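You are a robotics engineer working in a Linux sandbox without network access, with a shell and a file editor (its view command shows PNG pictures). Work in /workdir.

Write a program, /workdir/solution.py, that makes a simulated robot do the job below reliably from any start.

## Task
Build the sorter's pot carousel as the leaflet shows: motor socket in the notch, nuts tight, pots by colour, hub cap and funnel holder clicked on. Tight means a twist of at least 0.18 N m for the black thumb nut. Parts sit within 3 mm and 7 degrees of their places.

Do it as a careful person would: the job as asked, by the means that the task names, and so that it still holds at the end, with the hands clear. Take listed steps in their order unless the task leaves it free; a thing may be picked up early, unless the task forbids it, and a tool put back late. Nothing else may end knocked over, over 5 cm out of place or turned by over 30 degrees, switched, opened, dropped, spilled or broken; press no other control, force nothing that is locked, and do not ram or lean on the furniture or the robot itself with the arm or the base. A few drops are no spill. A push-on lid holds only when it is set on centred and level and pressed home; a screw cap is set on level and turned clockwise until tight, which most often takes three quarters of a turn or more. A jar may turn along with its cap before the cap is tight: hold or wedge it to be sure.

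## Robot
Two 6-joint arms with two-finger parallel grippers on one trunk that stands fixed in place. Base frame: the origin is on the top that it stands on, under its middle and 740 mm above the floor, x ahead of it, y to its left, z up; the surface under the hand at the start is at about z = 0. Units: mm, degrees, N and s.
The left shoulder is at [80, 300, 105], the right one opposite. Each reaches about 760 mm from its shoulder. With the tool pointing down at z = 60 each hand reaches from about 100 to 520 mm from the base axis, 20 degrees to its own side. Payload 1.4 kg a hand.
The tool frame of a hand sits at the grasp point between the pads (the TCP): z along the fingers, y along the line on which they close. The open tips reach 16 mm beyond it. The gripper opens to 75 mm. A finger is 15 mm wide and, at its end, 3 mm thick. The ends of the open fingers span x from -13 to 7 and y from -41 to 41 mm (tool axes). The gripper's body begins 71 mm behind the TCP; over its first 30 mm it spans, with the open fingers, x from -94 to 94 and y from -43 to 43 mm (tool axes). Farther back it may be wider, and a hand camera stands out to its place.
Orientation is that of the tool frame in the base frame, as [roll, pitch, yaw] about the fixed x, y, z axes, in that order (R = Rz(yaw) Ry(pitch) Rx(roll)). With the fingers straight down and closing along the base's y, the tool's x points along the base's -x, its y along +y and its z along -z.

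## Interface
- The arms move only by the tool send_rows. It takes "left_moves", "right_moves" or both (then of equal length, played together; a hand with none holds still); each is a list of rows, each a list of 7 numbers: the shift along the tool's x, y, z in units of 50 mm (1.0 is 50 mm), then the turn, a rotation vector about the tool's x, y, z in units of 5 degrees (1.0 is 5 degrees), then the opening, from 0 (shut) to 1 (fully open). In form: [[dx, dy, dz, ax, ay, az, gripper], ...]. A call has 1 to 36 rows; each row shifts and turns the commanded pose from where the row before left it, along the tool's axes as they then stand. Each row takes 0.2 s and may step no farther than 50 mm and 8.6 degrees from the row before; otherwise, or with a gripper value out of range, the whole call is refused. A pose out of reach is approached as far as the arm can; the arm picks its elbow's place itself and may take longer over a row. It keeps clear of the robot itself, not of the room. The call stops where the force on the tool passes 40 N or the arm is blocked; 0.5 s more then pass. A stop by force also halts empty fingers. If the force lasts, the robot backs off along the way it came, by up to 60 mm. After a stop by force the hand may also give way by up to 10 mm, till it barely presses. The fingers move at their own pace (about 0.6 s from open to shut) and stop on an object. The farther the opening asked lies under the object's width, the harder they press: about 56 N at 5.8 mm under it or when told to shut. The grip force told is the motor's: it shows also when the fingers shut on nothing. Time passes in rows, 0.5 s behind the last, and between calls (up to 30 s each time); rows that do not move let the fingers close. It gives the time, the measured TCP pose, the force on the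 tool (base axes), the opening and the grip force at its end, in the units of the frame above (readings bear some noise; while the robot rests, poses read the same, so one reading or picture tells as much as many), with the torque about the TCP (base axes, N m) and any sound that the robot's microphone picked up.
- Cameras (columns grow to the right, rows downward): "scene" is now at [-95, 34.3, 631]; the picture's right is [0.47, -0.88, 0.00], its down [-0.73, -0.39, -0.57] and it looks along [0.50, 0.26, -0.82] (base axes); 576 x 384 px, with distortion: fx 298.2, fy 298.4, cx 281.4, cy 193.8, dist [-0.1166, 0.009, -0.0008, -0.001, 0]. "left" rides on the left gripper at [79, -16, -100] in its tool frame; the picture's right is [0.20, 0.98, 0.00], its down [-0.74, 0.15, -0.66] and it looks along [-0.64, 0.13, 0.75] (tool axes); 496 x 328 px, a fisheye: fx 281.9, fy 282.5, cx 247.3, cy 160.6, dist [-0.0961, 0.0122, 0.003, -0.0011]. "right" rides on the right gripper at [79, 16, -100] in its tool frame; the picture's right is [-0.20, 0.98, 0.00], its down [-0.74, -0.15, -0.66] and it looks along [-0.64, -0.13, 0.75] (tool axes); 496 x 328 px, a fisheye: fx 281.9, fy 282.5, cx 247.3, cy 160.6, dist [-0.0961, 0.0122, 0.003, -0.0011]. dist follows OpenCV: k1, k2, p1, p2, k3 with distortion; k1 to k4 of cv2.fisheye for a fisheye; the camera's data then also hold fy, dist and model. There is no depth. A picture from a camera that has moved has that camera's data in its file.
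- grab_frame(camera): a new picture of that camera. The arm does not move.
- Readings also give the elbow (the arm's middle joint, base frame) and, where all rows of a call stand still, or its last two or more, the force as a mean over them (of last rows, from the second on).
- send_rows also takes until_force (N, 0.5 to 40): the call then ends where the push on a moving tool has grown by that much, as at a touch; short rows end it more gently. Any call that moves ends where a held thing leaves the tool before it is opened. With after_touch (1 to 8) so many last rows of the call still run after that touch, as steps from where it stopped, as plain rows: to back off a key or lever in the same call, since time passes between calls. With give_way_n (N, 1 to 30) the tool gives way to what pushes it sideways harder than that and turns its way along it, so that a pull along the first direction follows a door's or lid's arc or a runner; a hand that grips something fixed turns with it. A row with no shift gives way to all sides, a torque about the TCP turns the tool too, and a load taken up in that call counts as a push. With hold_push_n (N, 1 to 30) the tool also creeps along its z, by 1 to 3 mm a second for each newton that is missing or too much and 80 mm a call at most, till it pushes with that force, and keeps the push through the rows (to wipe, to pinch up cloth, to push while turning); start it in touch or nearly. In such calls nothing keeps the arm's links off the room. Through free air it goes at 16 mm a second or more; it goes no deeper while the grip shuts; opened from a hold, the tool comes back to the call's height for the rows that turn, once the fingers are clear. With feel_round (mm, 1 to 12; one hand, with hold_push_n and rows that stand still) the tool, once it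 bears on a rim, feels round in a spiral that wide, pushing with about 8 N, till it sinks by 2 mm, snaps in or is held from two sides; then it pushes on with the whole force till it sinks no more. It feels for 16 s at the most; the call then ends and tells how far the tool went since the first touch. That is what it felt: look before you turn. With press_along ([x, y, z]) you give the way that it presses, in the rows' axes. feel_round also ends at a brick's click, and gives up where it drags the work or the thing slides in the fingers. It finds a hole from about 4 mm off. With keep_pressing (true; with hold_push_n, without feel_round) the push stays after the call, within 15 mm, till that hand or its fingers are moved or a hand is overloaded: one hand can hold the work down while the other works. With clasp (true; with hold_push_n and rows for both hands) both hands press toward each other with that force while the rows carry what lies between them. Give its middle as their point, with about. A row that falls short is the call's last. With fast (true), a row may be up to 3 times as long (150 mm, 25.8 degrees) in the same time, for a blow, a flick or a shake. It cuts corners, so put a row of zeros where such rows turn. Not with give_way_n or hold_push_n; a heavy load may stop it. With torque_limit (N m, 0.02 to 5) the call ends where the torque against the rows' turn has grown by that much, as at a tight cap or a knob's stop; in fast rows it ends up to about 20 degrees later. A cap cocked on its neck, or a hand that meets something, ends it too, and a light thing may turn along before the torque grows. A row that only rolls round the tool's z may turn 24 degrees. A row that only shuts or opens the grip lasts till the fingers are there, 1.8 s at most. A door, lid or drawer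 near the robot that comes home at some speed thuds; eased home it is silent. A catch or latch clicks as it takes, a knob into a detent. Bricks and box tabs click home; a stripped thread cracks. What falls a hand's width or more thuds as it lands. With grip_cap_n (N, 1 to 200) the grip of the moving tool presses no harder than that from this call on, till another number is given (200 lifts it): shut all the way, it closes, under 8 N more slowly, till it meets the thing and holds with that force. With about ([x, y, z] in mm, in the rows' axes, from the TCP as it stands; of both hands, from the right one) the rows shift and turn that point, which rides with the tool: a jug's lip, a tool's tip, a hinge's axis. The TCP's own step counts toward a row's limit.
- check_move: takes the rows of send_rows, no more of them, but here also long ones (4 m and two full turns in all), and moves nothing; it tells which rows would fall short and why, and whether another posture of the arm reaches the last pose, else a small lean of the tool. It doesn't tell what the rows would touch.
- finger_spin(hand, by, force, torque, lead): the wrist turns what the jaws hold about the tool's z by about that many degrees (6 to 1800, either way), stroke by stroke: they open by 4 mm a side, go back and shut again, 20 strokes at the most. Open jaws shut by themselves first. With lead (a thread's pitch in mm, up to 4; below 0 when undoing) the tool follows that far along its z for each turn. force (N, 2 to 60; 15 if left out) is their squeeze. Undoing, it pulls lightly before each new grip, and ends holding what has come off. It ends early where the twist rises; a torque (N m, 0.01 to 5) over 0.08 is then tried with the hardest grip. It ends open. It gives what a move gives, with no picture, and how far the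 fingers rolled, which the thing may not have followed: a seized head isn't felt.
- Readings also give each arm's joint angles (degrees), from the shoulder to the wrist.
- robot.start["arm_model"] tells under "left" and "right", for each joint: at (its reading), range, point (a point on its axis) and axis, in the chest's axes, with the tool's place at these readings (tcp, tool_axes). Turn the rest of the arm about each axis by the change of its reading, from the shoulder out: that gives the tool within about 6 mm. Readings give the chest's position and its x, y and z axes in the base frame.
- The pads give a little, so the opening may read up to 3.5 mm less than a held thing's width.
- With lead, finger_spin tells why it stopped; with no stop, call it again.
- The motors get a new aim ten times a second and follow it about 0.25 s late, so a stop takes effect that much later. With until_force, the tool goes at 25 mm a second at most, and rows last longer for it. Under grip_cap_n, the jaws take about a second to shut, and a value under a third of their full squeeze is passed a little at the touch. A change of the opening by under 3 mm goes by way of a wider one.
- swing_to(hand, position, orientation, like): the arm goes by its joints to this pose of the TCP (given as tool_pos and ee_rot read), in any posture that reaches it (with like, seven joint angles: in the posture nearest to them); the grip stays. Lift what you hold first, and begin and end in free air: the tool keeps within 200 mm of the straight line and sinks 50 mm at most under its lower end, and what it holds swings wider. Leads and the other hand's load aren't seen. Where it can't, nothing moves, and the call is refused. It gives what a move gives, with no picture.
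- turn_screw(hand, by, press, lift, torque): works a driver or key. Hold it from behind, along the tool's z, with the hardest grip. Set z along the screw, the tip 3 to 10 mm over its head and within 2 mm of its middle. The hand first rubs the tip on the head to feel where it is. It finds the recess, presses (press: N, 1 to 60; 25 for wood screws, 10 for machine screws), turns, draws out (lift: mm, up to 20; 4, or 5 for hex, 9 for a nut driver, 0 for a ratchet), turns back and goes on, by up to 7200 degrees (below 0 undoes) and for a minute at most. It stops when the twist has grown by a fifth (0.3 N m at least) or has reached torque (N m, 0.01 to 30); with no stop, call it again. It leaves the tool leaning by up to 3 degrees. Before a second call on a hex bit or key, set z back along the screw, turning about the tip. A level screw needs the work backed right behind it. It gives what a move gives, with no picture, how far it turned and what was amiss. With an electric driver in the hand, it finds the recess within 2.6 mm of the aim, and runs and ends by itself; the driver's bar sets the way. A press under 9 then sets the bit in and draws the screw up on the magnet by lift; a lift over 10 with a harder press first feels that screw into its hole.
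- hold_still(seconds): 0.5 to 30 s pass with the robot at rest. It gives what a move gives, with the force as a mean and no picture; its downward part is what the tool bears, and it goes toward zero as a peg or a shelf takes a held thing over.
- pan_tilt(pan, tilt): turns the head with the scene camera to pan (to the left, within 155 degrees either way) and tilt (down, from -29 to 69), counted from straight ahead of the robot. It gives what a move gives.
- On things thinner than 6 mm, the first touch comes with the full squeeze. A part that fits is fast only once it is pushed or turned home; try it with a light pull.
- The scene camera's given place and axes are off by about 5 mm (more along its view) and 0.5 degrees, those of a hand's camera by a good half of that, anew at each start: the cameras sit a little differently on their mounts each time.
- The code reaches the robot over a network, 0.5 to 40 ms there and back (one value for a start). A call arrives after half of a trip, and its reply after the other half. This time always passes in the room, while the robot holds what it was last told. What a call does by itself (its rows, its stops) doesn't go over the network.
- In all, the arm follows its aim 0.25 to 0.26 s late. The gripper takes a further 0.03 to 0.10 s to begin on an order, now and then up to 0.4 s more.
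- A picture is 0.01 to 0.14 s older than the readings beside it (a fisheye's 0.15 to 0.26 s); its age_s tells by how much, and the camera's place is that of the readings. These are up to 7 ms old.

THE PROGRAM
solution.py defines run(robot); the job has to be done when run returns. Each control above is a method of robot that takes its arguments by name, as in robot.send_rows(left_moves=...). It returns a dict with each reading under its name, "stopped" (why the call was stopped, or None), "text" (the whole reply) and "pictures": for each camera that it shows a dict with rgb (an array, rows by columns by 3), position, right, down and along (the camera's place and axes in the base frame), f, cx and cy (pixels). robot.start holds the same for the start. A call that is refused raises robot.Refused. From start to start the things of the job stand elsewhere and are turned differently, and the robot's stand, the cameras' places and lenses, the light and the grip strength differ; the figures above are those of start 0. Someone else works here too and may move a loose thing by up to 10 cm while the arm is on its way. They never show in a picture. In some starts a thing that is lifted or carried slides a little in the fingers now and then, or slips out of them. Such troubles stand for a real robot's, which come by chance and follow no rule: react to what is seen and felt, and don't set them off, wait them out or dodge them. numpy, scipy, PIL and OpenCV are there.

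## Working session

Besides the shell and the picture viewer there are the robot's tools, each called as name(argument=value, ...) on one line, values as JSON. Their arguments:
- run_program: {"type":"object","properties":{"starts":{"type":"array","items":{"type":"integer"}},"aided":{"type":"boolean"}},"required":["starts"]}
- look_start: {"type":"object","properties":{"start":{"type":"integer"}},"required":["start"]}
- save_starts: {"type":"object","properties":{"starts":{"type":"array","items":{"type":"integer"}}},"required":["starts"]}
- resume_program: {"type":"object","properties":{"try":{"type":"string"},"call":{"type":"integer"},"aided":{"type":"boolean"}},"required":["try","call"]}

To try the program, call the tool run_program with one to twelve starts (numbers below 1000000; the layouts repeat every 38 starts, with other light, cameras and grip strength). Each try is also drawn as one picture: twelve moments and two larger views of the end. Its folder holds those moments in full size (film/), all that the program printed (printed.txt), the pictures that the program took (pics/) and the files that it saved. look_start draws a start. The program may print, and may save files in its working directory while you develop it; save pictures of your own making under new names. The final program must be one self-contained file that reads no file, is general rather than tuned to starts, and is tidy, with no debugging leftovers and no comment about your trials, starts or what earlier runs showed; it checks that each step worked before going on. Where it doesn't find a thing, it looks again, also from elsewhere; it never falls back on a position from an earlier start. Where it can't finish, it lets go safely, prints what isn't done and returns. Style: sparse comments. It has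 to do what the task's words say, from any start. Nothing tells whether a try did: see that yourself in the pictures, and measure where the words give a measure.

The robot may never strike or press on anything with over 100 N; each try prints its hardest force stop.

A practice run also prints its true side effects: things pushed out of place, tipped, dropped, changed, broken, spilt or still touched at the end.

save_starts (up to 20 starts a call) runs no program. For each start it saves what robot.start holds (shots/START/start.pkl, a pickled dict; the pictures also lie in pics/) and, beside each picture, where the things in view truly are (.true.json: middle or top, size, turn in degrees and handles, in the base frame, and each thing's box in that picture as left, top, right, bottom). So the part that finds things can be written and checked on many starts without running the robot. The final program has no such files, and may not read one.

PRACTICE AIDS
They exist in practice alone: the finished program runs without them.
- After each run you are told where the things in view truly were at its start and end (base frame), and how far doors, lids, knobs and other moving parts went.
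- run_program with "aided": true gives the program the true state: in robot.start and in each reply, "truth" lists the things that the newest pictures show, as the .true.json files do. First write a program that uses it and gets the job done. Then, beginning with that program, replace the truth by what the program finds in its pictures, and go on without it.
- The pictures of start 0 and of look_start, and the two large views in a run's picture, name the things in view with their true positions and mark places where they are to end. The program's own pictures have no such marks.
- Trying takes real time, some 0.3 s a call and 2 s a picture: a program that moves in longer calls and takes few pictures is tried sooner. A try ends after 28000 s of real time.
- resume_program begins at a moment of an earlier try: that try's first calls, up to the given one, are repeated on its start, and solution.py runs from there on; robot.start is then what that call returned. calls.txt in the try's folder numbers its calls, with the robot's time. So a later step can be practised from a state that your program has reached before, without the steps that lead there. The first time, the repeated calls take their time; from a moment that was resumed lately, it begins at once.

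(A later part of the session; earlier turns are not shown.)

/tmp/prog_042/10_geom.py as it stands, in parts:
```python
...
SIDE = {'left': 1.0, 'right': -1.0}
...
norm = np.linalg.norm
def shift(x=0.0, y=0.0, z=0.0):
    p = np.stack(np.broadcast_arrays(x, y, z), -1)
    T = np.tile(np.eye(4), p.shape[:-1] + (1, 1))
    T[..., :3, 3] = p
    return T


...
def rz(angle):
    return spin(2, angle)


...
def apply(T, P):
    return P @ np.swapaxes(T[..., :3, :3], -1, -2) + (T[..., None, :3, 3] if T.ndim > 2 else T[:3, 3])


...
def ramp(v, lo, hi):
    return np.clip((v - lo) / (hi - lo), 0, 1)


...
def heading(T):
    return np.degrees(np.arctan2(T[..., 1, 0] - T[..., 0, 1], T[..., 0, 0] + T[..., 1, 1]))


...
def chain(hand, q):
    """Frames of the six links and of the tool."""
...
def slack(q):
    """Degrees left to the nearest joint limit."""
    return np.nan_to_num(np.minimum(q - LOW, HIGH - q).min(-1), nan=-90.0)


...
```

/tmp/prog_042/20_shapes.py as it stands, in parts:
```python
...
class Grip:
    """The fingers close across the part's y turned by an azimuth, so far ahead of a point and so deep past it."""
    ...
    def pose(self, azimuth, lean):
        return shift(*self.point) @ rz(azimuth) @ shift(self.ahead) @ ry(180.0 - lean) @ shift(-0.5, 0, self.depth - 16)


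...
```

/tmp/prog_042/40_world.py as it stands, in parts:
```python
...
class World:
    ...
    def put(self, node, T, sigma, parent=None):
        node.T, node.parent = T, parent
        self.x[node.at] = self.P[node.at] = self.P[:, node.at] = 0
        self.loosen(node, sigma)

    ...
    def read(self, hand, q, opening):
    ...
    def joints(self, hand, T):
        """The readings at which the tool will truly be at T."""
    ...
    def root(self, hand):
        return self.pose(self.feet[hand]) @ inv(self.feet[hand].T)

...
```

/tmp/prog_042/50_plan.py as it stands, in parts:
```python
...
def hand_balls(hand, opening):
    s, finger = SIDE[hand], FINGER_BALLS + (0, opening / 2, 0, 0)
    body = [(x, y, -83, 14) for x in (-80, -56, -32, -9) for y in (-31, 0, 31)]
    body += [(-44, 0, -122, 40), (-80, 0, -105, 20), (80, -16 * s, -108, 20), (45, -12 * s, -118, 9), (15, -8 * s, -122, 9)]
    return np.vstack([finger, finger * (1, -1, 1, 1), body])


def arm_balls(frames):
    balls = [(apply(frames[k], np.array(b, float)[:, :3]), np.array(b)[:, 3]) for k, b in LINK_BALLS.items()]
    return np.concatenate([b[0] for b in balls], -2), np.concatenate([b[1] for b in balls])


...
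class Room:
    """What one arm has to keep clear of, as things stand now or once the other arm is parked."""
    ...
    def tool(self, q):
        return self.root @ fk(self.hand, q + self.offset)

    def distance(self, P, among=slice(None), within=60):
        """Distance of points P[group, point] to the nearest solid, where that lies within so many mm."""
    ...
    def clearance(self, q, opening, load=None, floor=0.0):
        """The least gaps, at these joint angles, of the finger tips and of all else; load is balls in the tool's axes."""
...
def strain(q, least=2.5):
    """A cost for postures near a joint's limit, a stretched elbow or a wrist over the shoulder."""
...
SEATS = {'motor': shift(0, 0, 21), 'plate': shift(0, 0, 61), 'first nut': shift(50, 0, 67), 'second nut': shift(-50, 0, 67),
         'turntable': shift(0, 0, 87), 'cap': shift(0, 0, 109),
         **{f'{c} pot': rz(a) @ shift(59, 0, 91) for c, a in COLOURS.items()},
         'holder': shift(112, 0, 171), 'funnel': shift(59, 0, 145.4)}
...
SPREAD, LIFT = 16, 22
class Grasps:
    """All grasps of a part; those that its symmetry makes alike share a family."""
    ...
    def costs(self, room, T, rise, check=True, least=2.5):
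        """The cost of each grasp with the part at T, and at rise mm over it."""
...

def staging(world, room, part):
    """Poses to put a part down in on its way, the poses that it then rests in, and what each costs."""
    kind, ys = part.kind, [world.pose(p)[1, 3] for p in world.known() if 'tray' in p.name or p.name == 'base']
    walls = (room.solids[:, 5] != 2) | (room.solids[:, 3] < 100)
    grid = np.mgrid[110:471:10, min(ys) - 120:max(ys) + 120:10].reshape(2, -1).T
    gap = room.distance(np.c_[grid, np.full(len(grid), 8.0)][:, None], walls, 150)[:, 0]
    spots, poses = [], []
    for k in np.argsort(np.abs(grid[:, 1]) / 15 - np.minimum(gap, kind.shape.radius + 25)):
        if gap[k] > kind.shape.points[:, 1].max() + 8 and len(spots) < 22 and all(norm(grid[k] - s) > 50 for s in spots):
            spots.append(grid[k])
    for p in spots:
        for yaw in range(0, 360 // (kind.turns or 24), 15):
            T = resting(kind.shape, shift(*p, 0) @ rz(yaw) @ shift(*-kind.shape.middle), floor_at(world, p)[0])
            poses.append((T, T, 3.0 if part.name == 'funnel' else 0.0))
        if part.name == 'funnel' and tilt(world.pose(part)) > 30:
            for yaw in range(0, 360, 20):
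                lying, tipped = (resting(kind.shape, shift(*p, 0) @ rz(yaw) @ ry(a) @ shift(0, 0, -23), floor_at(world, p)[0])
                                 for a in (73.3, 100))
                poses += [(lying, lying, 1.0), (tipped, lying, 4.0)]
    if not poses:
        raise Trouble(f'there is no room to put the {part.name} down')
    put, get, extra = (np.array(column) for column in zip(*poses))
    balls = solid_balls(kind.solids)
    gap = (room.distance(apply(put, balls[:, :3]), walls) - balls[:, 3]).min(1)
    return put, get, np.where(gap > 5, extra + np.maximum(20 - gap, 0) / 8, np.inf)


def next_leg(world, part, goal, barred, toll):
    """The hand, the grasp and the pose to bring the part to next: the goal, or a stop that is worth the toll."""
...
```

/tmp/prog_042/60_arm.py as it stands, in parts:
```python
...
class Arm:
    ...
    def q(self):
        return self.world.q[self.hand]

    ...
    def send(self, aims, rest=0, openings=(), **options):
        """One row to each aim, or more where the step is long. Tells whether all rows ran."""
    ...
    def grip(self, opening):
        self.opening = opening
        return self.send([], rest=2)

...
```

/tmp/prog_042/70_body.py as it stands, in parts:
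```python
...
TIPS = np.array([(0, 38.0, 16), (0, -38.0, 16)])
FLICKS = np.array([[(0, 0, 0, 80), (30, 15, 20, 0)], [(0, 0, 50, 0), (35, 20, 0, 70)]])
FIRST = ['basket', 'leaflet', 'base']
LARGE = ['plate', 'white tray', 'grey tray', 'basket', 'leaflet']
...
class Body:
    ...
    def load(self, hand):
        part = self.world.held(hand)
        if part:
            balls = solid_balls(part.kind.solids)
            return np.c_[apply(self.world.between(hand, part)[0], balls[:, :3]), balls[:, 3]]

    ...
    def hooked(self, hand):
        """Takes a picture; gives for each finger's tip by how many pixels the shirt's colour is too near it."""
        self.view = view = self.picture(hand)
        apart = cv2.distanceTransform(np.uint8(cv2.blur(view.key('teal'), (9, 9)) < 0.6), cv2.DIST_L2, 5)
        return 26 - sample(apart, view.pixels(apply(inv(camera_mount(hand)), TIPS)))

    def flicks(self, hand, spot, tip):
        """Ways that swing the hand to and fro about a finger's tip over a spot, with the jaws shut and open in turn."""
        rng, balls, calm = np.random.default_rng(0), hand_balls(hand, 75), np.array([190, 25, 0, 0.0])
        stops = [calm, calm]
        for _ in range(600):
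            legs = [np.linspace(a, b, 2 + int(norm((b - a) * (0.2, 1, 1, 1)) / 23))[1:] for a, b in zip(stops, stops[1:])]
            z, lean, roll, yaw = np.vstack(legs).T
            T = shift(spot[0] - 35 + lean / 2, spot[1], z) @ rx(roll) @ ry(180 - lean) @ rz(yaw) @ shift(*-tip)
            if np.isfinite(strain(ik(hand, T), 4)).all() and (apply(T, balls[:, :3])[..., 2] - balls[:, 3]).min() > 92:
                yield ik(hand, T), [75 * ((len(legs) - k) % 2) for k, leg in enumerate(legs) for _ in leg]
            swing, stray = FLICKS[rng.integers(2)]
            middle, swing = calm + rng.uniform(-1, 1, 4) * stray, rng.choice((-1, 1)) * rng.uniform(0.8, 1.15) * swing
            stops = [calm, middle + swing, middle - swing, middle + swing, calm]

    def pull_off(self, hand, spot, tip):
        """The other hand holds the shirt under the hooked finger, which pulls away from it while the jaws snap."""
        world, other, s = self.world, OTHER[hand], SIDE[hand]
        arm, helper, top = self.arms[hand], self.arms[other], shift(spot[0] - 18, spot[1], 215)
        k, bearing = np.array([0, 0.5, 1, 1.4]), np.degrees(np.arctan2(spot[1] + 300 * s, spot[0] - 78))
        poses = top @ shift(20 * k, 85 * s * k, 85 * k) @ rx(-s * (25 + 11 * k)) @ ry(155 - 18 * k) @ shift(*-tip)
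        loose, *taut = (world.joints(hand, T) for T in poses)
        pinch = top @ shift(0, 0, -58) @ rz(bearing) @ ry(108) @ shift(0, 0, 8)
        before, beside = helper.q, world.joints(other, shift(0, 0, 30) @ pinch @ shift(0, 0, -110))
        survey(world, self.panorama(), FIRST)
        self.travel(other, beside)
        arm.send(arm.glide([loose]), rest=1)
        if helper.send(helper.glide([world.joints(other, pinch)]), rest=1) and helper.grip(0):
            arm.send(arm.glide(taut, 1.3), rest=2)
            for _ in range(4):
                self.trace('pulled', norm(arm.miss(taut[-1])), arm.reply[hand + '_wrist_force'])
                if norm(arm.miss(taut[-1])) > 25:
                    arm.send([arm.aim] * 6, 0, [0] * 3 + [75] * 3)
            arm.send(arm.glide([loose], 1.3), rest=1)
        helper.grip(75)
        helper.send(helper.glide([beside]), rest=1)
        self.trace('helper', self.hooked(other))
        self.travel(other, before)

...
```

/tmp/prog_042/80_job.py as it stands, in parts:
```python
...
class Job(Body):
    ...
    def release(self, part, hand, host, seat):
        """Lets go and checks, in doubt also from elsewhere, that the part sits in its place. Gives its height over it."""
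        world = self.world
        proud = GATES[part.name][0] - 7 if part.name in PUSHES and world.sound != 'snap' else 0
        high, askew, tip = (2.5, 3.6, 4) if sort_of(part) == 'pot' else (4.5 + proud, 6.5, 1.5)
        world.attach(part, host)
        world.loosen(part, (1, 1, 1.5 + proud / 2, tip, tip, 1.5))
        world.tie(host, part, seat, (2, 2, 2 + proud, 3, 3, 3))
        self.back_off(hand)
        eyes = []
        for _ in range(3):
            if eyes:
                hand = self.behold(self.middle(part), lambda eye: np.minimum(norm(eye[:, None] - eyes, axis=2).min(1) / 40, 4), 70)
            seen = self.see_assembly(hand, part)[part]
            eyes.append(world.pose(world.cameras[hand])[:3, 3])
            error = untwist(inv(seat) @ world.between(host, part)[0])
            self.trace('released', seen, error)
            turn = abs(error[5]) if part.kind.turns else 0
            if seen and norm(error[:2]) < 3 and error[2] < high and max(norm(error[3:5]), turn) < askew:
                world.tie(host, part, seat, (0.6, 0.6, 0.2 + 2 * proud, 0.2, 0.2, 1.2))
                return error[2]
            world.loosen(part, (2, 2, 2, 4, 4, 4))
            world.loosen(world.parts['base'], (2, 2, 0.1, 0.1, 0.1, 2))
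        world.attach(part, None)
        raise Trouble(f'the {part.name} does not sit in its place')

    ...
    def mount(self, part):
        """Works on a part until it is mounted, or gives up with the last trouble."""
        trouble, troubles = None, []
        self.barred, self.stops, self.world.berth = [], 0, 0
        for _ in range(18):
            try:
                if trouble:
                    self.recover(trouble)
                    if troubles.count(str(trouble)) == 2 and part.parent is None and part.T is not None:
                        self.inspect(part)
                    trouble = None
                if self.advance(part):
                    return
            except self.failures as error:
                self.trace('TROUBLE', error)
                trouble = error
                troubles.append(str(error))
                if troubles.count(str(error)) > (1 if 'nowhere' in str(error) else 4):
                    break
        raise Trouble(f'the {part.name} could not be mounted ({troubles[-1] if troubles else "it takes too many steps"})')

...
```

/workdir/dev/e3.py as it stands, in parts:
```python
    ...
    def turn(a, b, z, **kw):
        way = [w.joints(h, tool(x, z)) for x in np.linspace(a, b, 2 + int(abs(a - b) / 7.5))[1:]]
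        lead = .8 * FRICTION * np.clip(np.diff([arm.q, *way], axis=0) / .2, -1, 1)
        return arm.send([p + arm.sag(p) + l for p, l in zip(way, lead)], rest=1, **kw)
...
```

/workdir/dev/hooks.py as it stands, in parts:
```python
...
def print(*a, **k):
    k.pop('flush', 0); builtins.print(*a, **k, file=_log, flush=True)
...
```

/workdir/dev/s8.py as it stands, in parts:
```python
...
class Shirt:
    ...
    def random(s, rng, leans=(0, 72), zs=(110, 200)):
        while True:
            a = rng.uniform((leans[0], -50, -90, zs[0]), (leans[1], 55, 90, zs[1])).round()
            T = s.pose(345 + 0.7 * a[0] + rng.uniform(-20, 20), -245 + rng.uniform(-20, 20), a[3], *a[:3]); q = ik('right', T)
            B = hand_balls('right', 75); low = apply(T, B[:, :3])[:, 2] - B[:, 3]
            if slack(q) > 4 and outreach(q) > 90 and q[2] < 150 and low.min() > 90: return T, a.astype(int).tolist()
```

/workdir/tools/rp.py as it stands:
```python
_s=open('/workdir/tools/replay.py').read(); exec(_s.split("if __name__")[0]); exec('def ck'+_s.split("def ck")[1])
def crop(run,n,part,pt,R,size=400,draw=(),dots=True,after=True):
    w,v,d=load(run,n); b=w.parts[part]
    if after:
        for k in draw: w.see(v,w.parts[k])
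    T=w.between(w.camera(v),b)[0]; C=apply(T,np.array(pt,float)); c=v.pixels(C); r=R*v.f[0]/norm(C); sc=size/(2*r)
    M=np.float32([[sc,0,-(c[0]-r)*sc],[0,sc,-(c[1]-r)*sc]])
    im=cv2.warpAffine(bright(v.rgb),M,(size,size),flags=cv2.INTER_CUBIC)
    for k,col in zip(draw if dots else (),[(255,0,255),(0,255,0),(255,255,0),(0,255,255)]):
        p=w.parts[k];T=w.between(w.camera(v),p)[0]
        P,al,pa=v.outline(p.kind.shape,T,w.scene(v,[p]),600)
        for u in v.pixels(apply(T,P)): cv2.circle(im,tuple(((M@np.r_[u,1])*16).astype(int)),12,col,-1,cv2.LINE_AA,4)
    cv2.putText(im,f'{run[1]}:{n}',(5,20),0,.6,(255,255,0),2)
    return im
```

View /workdir/view/b.png

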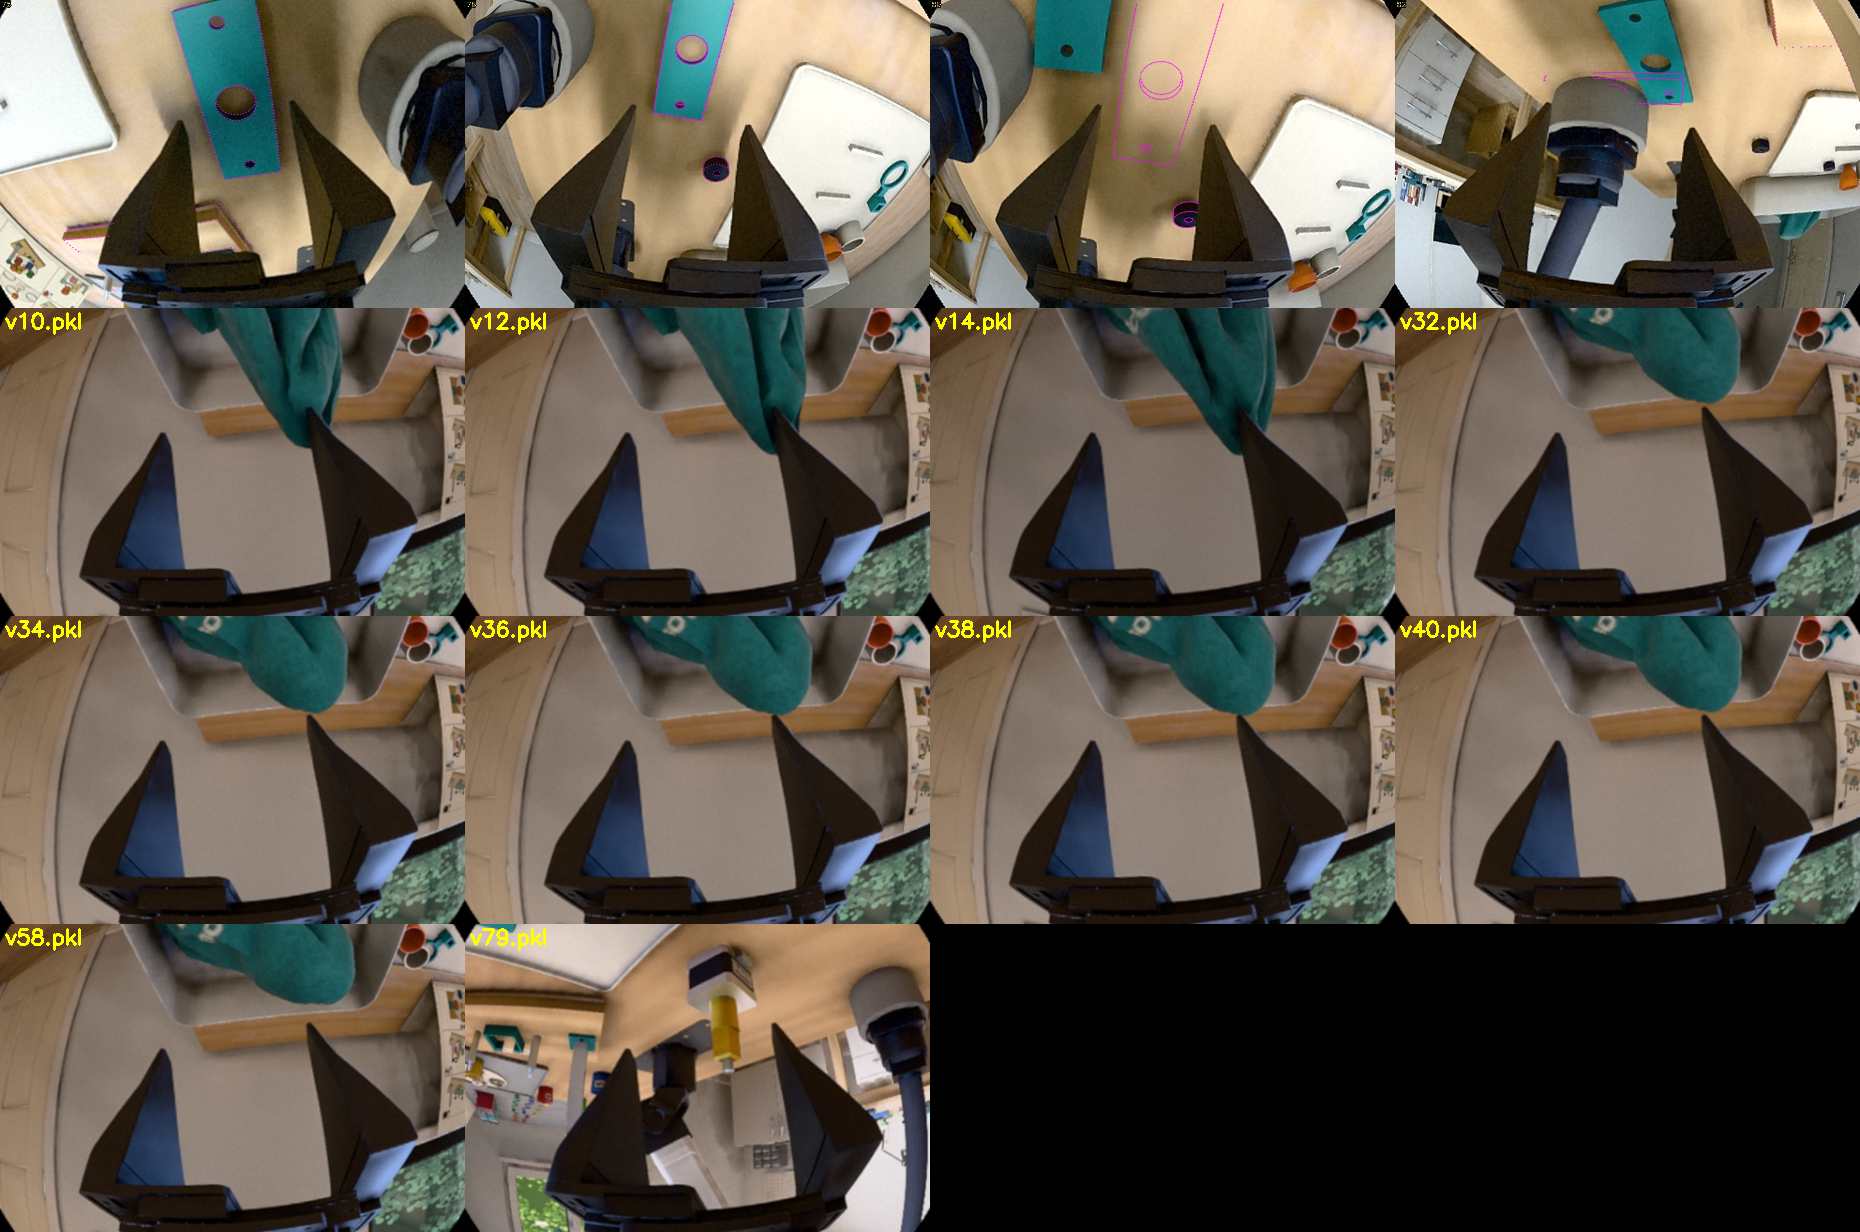

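```bash
cd /workdir; export OMP_NUM_THREADS=1 OPENBLAS_NUM_THREADS=1; grep -n "^LOW\|^HIGH\|def outreach" -A2 prog/10_geom.py | head; grep -n "Grip(" prog/20_shapes.py | cut -c1-230; grep -n "^class Grip" -A16 prog/20_shapes.py; cat > /tmp/h6.py <<'E'
exec(open('/workdir/tools/rp.py').read())
w,v,d=load((42,1063),82); p=w.parts['plate']
w.put(p,shift(74,59,0)@rz(90),(2,2,.3,.3,.3,2)); g=Grasps(p); T=w.pose(p)
for h in SIDE:
    r=Room(w,h,[p],parked=True); tool=T@g.pose; q=r.joints(tool); s=strain(q); ok=np.isfinite(s)
    print(h,len(q),'strain ok',ok.sum(),'best slack',np.nanmax(slack(q)).round(1), 'cost',np.isfinite(g.costs(r,T,LIFT)).sum())
    for k in np.argsort(-np.nan_to_num(slack(q),nan=-99))[:5]: print('  ',g.grip[k].point,g.lean[k],q[k].round(),np.round(r.clearance(q[k],58),1).ravel())
E
python3 /tmp/h6.py
```

```text
12:LOW = np.array([-148., -88, 2, -88, 2, -118])
13:HIGH = np.array([173., 118, 175, 88, 178, 118])
14-norm = np.linalg.norm
15-
--
159:def outreach(q):
160-    """How far the wrist lies ahead of the first joint's axis."""
161-    a, b, c = np.moveaxis(np.radians(np.cumsum(q[..., 1:4], -1)), -1, 0)
164:    return Kind(skins, solids, 'brass', [Grip((0, 0, 56), 20.5, 9)], mass=0.3)
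171:    grips = [Grip((0, 0, 3), 42, depth, (0, 180), ahead=x, cost=cost)
182:    return Kind(skins, solids, None, [Grip((0, 0, 15), 34, 7)], 4, 0.12)
189:    grips = [Grip((0, 0, 11.5), 22, 7, (0, 180)), Grip((0, 0, 14.5), 22, 5, (90, 270)),
190:             Grip((-53, 0, 3.2), 53.6, -0.5, [a + b for a in (0, 180) for b in range(-45, 46, 15)], cost=7)]
197:    grips = [Grip((0, 0, 39.5), 48, 5.5, leans=[*range(-108, -24, 12), *range(-24, 48, 6), *range(48, 120, 12)]),
198:             Grip((0, 0, 38), 48, 3, leans=[*range(-156, -119, 12), *range(120, 157, 12)])]
204:                colour, [Grip((0, 0, 29), 45, 9)], 0)
209:    grips = [Grip((0, 0, 9.5), 25.5, 4.5, leans=range(-18, 19, 6)),
210:             Grip((0, 0, 9.5), 25.5, 4.5, leans=(-24, 24, 30, 36, 42), cost=2.5), Grip((0, 0, 11), 25.5, 2.5, cost=5)]
216:    grips = [Grip((0, 0, 10), 23.6, 5.5), Grip((0, 0, 12), 23.6, 3, cost=1.5)]
124:class Grip:
125-    """The fingers close across the part's y turned by an azimuth, so far ahead of a point and so deep past it."""
126-
127-    def __init__(self, point, width, depth, azimuths=range(0, 360, 15), leans=range(-24, 49, 6), ahead=0, cost=0.0):
128-        self.point, self.width, self.depth, self.ahead = np.array(point, float), width, depth, ahead
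129-        self.azimuths, self.leans, self.cost = list(azimuths), list(leans), cost + (ahead / 25) ** 2
130-
131-    def pose(self, azimuth, lean):
132-        return shift(*self.point) @ rz(azimuth) @ shift(self.ahead) @ ry(180.0 - lean) @ shift(-0.5, 0, self.depth - 16)
133-
134-
135-class Kind:
136-    """What a part looks like and how it is held; turns is the number of yaws that look alike, 0 if round."""
137-
138-    def __init__(self, skins, solids, paint=None, grips=(), turns=1, mass=0.02, rough=False):
139-        self.shape, self.solids, self.paint = Shape(skins), np.array(solids, float), paint
140-        self.grips, self.turns, self.mass, self.rough = grips, turns, mass, rough
left 390 strain ok 195 best slack 47.9 cost 0
   [0. 0. 3.] 12.0 [ 85.   3. 126.  40.  87.  -9.] [ -4.7 -14.3]
   [0. 0. 3.] 12.0 [ 85.   3. 126.  41.  87.  -9.] [ -4.5 -14.4]
   [0. 0. 3.] 12.0 [ 85.   2. 126.  41.  87.  -9.] [ -4.4 -14.4]
   [0. 0. 3.] 12.0 [ 85.  -1. 129.  41.  87.  -9.] [  1.  -14.3]
   [0. 0. 3.] 12.0 [ 85.  -0. 129.  41.  87.  -9.] [  0.1 -14.3]
right 390 strain ok 171 best slack 60.4 cost 0
   [0. 0. 3.] 24.0 [ 87.  17. 111.  28.  89.  -4.] [-4.2 -7.1]
   [0. 0. 3.] 24.0 [ 87.  13. 115.  28.  88.  -4.] [  0.6 -10.3]
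   [0. 0. 3.] 24.0 [ 87.  13. 115.  27.  88.  -4.] [ -0.9 -10.2]
   [0. 0. 3.] 24.0 [ 87.  14. 115.  27.  88.  -4.] [ -4.2 -10. ]
   [0. 0. 3.] 24.0 [ 87.  16. 111.  28.  89.  -4.] [-0.9 -7.5]
```

```bash
cd /workdir; export OMP_NUM_THREADS=1 OPENBLAS_NUM_THREADS=1; sed -n 166,174p prog/20_shapes.py; cat > /tmp/h7.py <<'E'
exec(open('/workdir/tools/rp.py').read())
w,v,d=load((42,1063),82); p=w.parts['plate']
def table(grips):
    g=Grasps(p,grips); rooms=[Room(w,h,[p],parked=True) for h in SIDE]
    for x in (50,74,100,130):
        print(x,' '.join(''.join('#' if min(g.costs(r,shift(x,y,0)@rz(a),LIFT).min() for r in rooms)<np.inf else '.' for a in (60,90,120)) for y in (0,30,59,90,120,160)))
table(p.kind.grips)
print()
table(p.kind.grips+[Grip((0,0,3),42,1.5,(0,180),ahead=x,cost=4,leans=range(-24,61,12)) for x in (-62,62)])
E
time python3 /tmp/h7.py
```

```text
def plate_kind():
    skins = [skin([ring(r, 0, x, n=24), square(half, 20.9, 0, x, n=24), square(half, 20.9, 6, x, n=24),
                   ring(r, 6, x, n=24), ring(r, 0, x, n=24)], 'teal')
             for x, half, r in ((0, 38, 11.9), (-50, 12, 3.7), (50, 12, 3.7))]
    grips = [Grip((0, 0, 3), 42, depth, (0, 180), ahead=x, cost=cost)
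             for depth, cost in ((5.5, 0), (1.8, 0.5), (0.2, 2)) for x in (0, -14, 14, -28, 28)]
    return Kind(skins, [box(-62, 62, -21, 21, 0, 6)], 'teal', grips, 2, 0.035)

50 ... ... #.. #.# #.# ..#
74 ... ..# #.# ### ### ###
100 ### ### ### ### ### ###
130 ### ### ### ### #.. #..

50 ... ... #.. #.# #.# ..#
74 ... #.# #.# ### ### ###
100 ### ### ### ### ### ###
130 ### ### ### ### ### #..
real	0m5.027s
user	0m4.682s
sys	0m0.344s
```

```bash
cd /workdir; export OMP_NUM_THREADS=1 OPENBLAS_NUM_THREADS=1; cat > /tmp/h6.py <<'E'
exec(open('/workdir/tools/rp.py').read())
w,v,d=load((42,1063),82); p=w.parts['plate']
w.put(p,shift(74,59,0)@rz(90),(2,2,.3,.3,.3,2)); g=Grasps(p,[Grip((0,0,3),42,1.5,(0,180),ahead=x) for x in (-55,-42,-28,28,42,55)]); T=w.pose(p)
for h in SIDE:
    r=Room(w,h,[p],parked=True); tool=T@g.pose; q=r.joints(tool); s=strain(q); ok=np.flatnonzero(np.isfinite(s))
    tips,rest=r.clearance(q[ok],58)
    for j in np.argsort(-np.minimum(rest,tips+3))[:3]:
        k=ok[j]; b=hand_balls(h,58); P=apply(tool[k],b[:,:3]); D=r.distance(P[None])[0]-b[:,3]
        frames=[r.root@T for T in chain(h,q[k:k+1]+r.offset)]; A,rr=arm_balls(frames)
        print(h,g.grip[k].ahead,g.lean[k],tool[k][:3,3].round(),q[k].round(),tips[j].round(1),rest[j].round(1),'hand',D.min().round(),b[D.argmin()].round(),'arm',(r.distance(A,slice(r.fixed),80)-rr).round()[0], 'up', np.round(r.clearance(r.joints(shift(0,0,22)@tool[k]),58)).ravel())
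E
python3 /tmp/h6.py
```

```text
left -28 24.0 [74. 92. 16.] [ 82. -23. 148.  32.  85. -11.] -0.6 3.5 hand 3.0 [-80. -42. -62.  11.] arm [ 52.  36.  71.  72. 151. 162. 145. 115. -22.  34.  94.] up [21.  3.]
left -42 18.0 [ 74. 105.  17.] [ 82. -20. 145.  38.  86. -11.] -0.1 2.4 hand 6.0 [-80. -42. -62.  11.] arm [ 48.  32.  76.  62. 154. 166. 151. 118. -20.  36.  97.] up [22.  6.]
left -28 30.0 [74. 94. 16.] [ 81. -29. 154.  28.  84. -11.] -1.0 11.1 hand 11.0 [-80. -42. -62.  11.] arm [ 68.  51.  52.  76. 145. 150. 135. 100. -25.  27.  88.] up [21.  3.]
right 28 12.0 [74. 84. 17.] [88. 26. 95. 46. 89. -4.] 0.4 -1.4 hand 6.0 [  80.   16. -108.   20.] arm [ 32.  63.  21.  18.  74.  27.   1.  -1. -23.  36. 101.] up [22. -2.]
right 55 18.0 [ 74. 110.  17.] [88. 26. 95. 40. 89. -4.] -0.1 -1.5 hand 4.0 [  80.   16. -108.   20.] arm [ 38.  68.  26.  18.  74.  27.   1.  -2. -23.  36. 101.] up [22. -2.]
right 42 12.0 [74. 98. 17.] [88. 29. 90. 48. 89. -4.] 0.4 -2.7 hand 4.0 [  80.   16. -108.   20.] arm [ 42.  66.  29.  28.  64.  19.  -3.   2. -24.  36. 101.] up [22. -1.]
```

```bash
cd /workdir; export OMP_NUM_THREADS=1 OPENBLAS_NUM_THREADS=1; python3 - <<'E'
def sub(f,a,b):
    s=open(f).read(); assert s.count(a)==1,(f,a,s.count(a)); open(f,'w').write(s.replace(a,b))
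B='prog/70_body.py'
sub(B,'''        """Ways that swing the hand to and fro about a finger's tip over a spot, with the jaws shut and open in turn."""
        rng, balls, calm = np.random.default_rng(0), hand_balls(hand, 75), np.array([190, 25, 0, 0.0])
        stops = [calm, calm]
''','''        """Ways that swing the hand about a finger's tip over a spot, shutting the jaws, and end looking past the spot."""
        rng, balls = np.random.default_rng(0), hand_balls(hand, 75)
        calm, looking = np.array([(190, 25, 0, 0.0), (200, 45, 0, 0)])
        stops = [calm, calm, looking]
''')
sub(B,"[75 * ((len(legs) - k) % 2) for k, leg in enumerate(legs) for _ in leg]","[75 * (k % 2 == 0 or leg is legs[-1]) for k, leg in enumerate(legs) for _ in leg]")
sub(B,"stops = [calm, middle + swing, middle - swing, middle + swing, calm]","stops = [looking, calm, middle + swing, middle - swing, middle + swing, calm, looking]")
sub(B,"shift(spot[0] - 18, spot[1], 215)","shift(spot[0] - 28, spot[1], 215)")
sub(B,"""        self.trace('helper', self.hooked(other))
""","""        for _ in range(3):
            if self.hooked(other).max() < 0:
                break
            helper.send([helper.aim] * 6, 0, SNAP)
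""")
sub(B,"arm.send([arm.aim] * 6, 0, [0] * 3 + [75] * 3)","arm.send([arm.aim] * 6, 0, SNAP)")
sub(B,"FIRST = [","SNAP = [0, 0, 0, 75, 75, 75]\nFIRST = [")
P='prog/50_plan.py'
sub(P,"""    for k in np.argsort(np.abs(grid[:, 1]) / 15 - np.minimum(gap, kind.shape.radius + 25)):
""","""    for k in np.argsort(np.abs(grid[:, 1]) / 15 + 30 * cramped(grid) - np.minimum(gap, kind.shape.radius + 25)):
""")
sub(P,"np.where(gap > 5, extra + np.maximum(20 - gap, 0) / 8, np.inf)","np.where(gap > 5, extra + np.maximum(20 - gap, 0) / 8 + 3 * cramped(put[:, :2, 3]), np.inf)")
sub(P,"def staging(world, room, part):",'''def cramped(spots):
    """How near spots lie to the mast, where the hands have little room."""
    return ramp(norm(spots - (-20, 0), axis=1), 200, 120)


def staging(world, room, part):''')
J='prog/80_job.py'
sub(J,"""                troubles.append(str(error))
""","""                troubles.append(str(error))
                if 'no grasp' in str(error):
                    self.world.berth = max(self.world.berth - 7, -14)
""")
E
./mk hooks full; cat > /tmp/h8.py <<'E'
exec(open('/workdir/tools/rp.py').read())
w,v,d=load((42,1063),82); p=w.parts['plate']
goal=w.pose(w.parts['base'])@SEATS['plate']
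for b in (-7,-14):
    w.berth=b
    try: h,grip,grasp,stop=next_leg(w,p,goal,[],10); print(b,h,grip.ahead,grip.depth,(w.pose(p)@grasp)[:3,3].round(),None if stop is None else stop[:3,3].round())
    except Trouble as e: print(b,e)
w,v,d=load((42,1063),59); p=w.parts['plate']
h,grip,grasp,stop=next_leg(w,p,goal,[],5); print(h,stop[:3,3].round(),heading(stop))
g=Body.flicks(None,'right',np.array([383,-245,40.]),TIPS[0])
for k in range(4):
    way,o=next(g); print(len(way),o,slack(way).min().round())
print(sum(1 for _ in g))
E
python3 /tmp/h8.py; (timeout 200 python3 tools/fake.py 14,21,27,29 6 | cut -c1-120 & timeout 200 python3 tools/fake.py 35,37,9,26 6 | cut -c1-120; wait)
```

```text
2460 solution.py
-7 no grasp brings the plate to its place
-14 no grasp brings the plate to its place
right [320.  67.   0.] 0.0
2 [75, 75] 20.0
16 [75, 0, 0, 0, 75, 75, 75, 75, 0, 0, 0, 0, 75, 75, 75, 75] 6.0
24 [75, 0, 0, 0, 0, 75, 75, 75, 75, 75, 75, 75, 0, 0, 0, 0, 0, 0, 0, 75, 75, 75, 75, 75] 20.0
26 [75, 0, 0, 0, 0, 75, 75, 75, 75, 75, 75, 75, 75, 0, 0, 0, 0, 0, 0, 0, 0, 75, 75, 75, 75, 75] 20.0
391
14 12 868s cpu 28 pla:R+; graze -6 10 row 0/5 plate back_off<set_down<advance<mount; l38; sec:R+; l142; hol:R+
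21 12 839s cpu 28 pla:R+; graze -5 11 row 0/5 plate back_off<set_down<advance<mount; l38; l142; hol:R; fun:R+
27 12 817s cpu 25 pla:R+; graze -5 11 row 0/5 plate back_off<set_down<advance<mount; l38; sec:R+; l142; fun:R
29 12 847s cpu 31 pla:R+; graze -6 7 row 3/5 plate back_off<set_down<advance<mount; l38; l142; hol:R+; fun:R
35 12 797s cpu 24 mot:R; pla:R+; fir:R; r38; sec:R; l142; hol:R; fun:R
37 12 867s cpu 27 pla:R+; graze -6 10 row 0/5 plate back_off<set_down<advance<mount; l38; sec:R+; l142; hol:R+; fun:R
9 12 887s cpu 33 <first pinch 0.56 grip 0>; l38; sec:R+; l142; hol:R+; <funne pinch 0.59 grip 0>; fun:R+
26 12 845s cpu 31 l38; sec:R; r142; hol:R+; fun:R+
```

```bash
cd /workdir; export OMP_NUM_THREADS=1 OPENBLAS_NUM_THREADS=1; cat > /tmp/h8.py <<'E'
exec(open('/workdir/tools/rp.py').read())
w,v,d=load((42,1063),82); p=w.parts['plate']
goal=w.pose(w.parts['base'])@SEATS['plate']; w.put(p,shift(74,59,0)@rz(90),(2,2,.3,.3,.3,2))
for b in (-7,-14):
    w.berth=b
    try: h,grip,grasp,stop=next_leg(w,p,goal,[],10); print(b,h,grip.ahead,grip.depth,(w.pose(p)@grasp)[:3,3].round(),None if stop is None else stop[:3,3].round())
    except Trouble as e: print(b,e)
E
python3 /tmp/h8.py; ./mk; python3 tools/names.py | tail -5; python3 -m pyflakes solution.py 2>&1 | head; grep -n "#" solution.py | cut -c1-170; sed -n 1,16p solution.py; awk 'length>140' solution.py | wc -l; grep -n "open(\|pickle\|time\." solution.py
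```

```text
-7 right 0 1.8 [74. 58. 17.] [320.  67.   0.]
-14 right 0 1.8 [74. 60. 17.] [320.  67.   0.]
2299 solution.py
unused globals: ['finger_shape', 'pot_kind', 'run']
unused methods: []
stored, never read: []
unknown attrs: ['MORE', 'SIZE', 'min']
python3.13: No module named pyflakes
8:# ---------------------------------------------------------------- geometry and kinematics (mm, degrees)
184:# ---------------------------------------------------------------- shapes: skins to see, solids to keep clear of
424:# ---------------------------------------------------------------- pictures
504:                if paint == 'teal':  # it looks greener in the shade
512:                if self.fisheye:  # from close by, a glossy top may mirror the sky
651:# ---------------------------------------------------------------- the estimate of arms, cameras and parts
871:# ---------------------------------------------------------------- finding things anywhere
1142:# ---------------------------------------------------------------- clearance and paths
1322:# ---------------------------------------------------------------- grasps and their sequence
1453:# ---------------------------------------------------------------- moving a soft arm
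1565:# ---------------------------------------------------------------- looking about and getting about
1848:# ---------------------------------------------------------------- picking, placing and the whole job
2024:        if sort_of(part) not in ('pot', 'funnel'):  # these sit off the middle of what carries them, which a push would tip
2035:                # The height on the stud is known, so it tells the error along the line of sight.
"""Builds the pot carousel: finds the parts by their shapes, then sets each one in place under the hand's camera."""
import re

import cv2
import numpy as np
from scipy.spatial.transform import Rotation

# ---------------------------------------------------------------- geometry and kinematics (mm, degrees)

SIDE = {'left': 1.0, 'right': -1.0}
OTHER = {'left': 'right', 'right': 'left'}
LOW = np.array([-148., -88, 2, -88, 2, -118])
HIGH = np.array([173., 118, 175, 88, 178, 118])
norm = np.linalg.norm


2
```

```bash
cd /workdir; grep -n "finger_shape\|pot_kind" solution.py | cut -c1-140; cp -r prog /tmp/prog_043; cp solution.py /tmp/final_043.py
```

```text
285:def finger_shape(side):
293:FINGERS = {side: finger_shape(side) for side in (-1, 1)}
383:def pot_kind(colour):
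414:    **{f'{colour} pot': pot_kind(colour) for colour in COLOURS},
```

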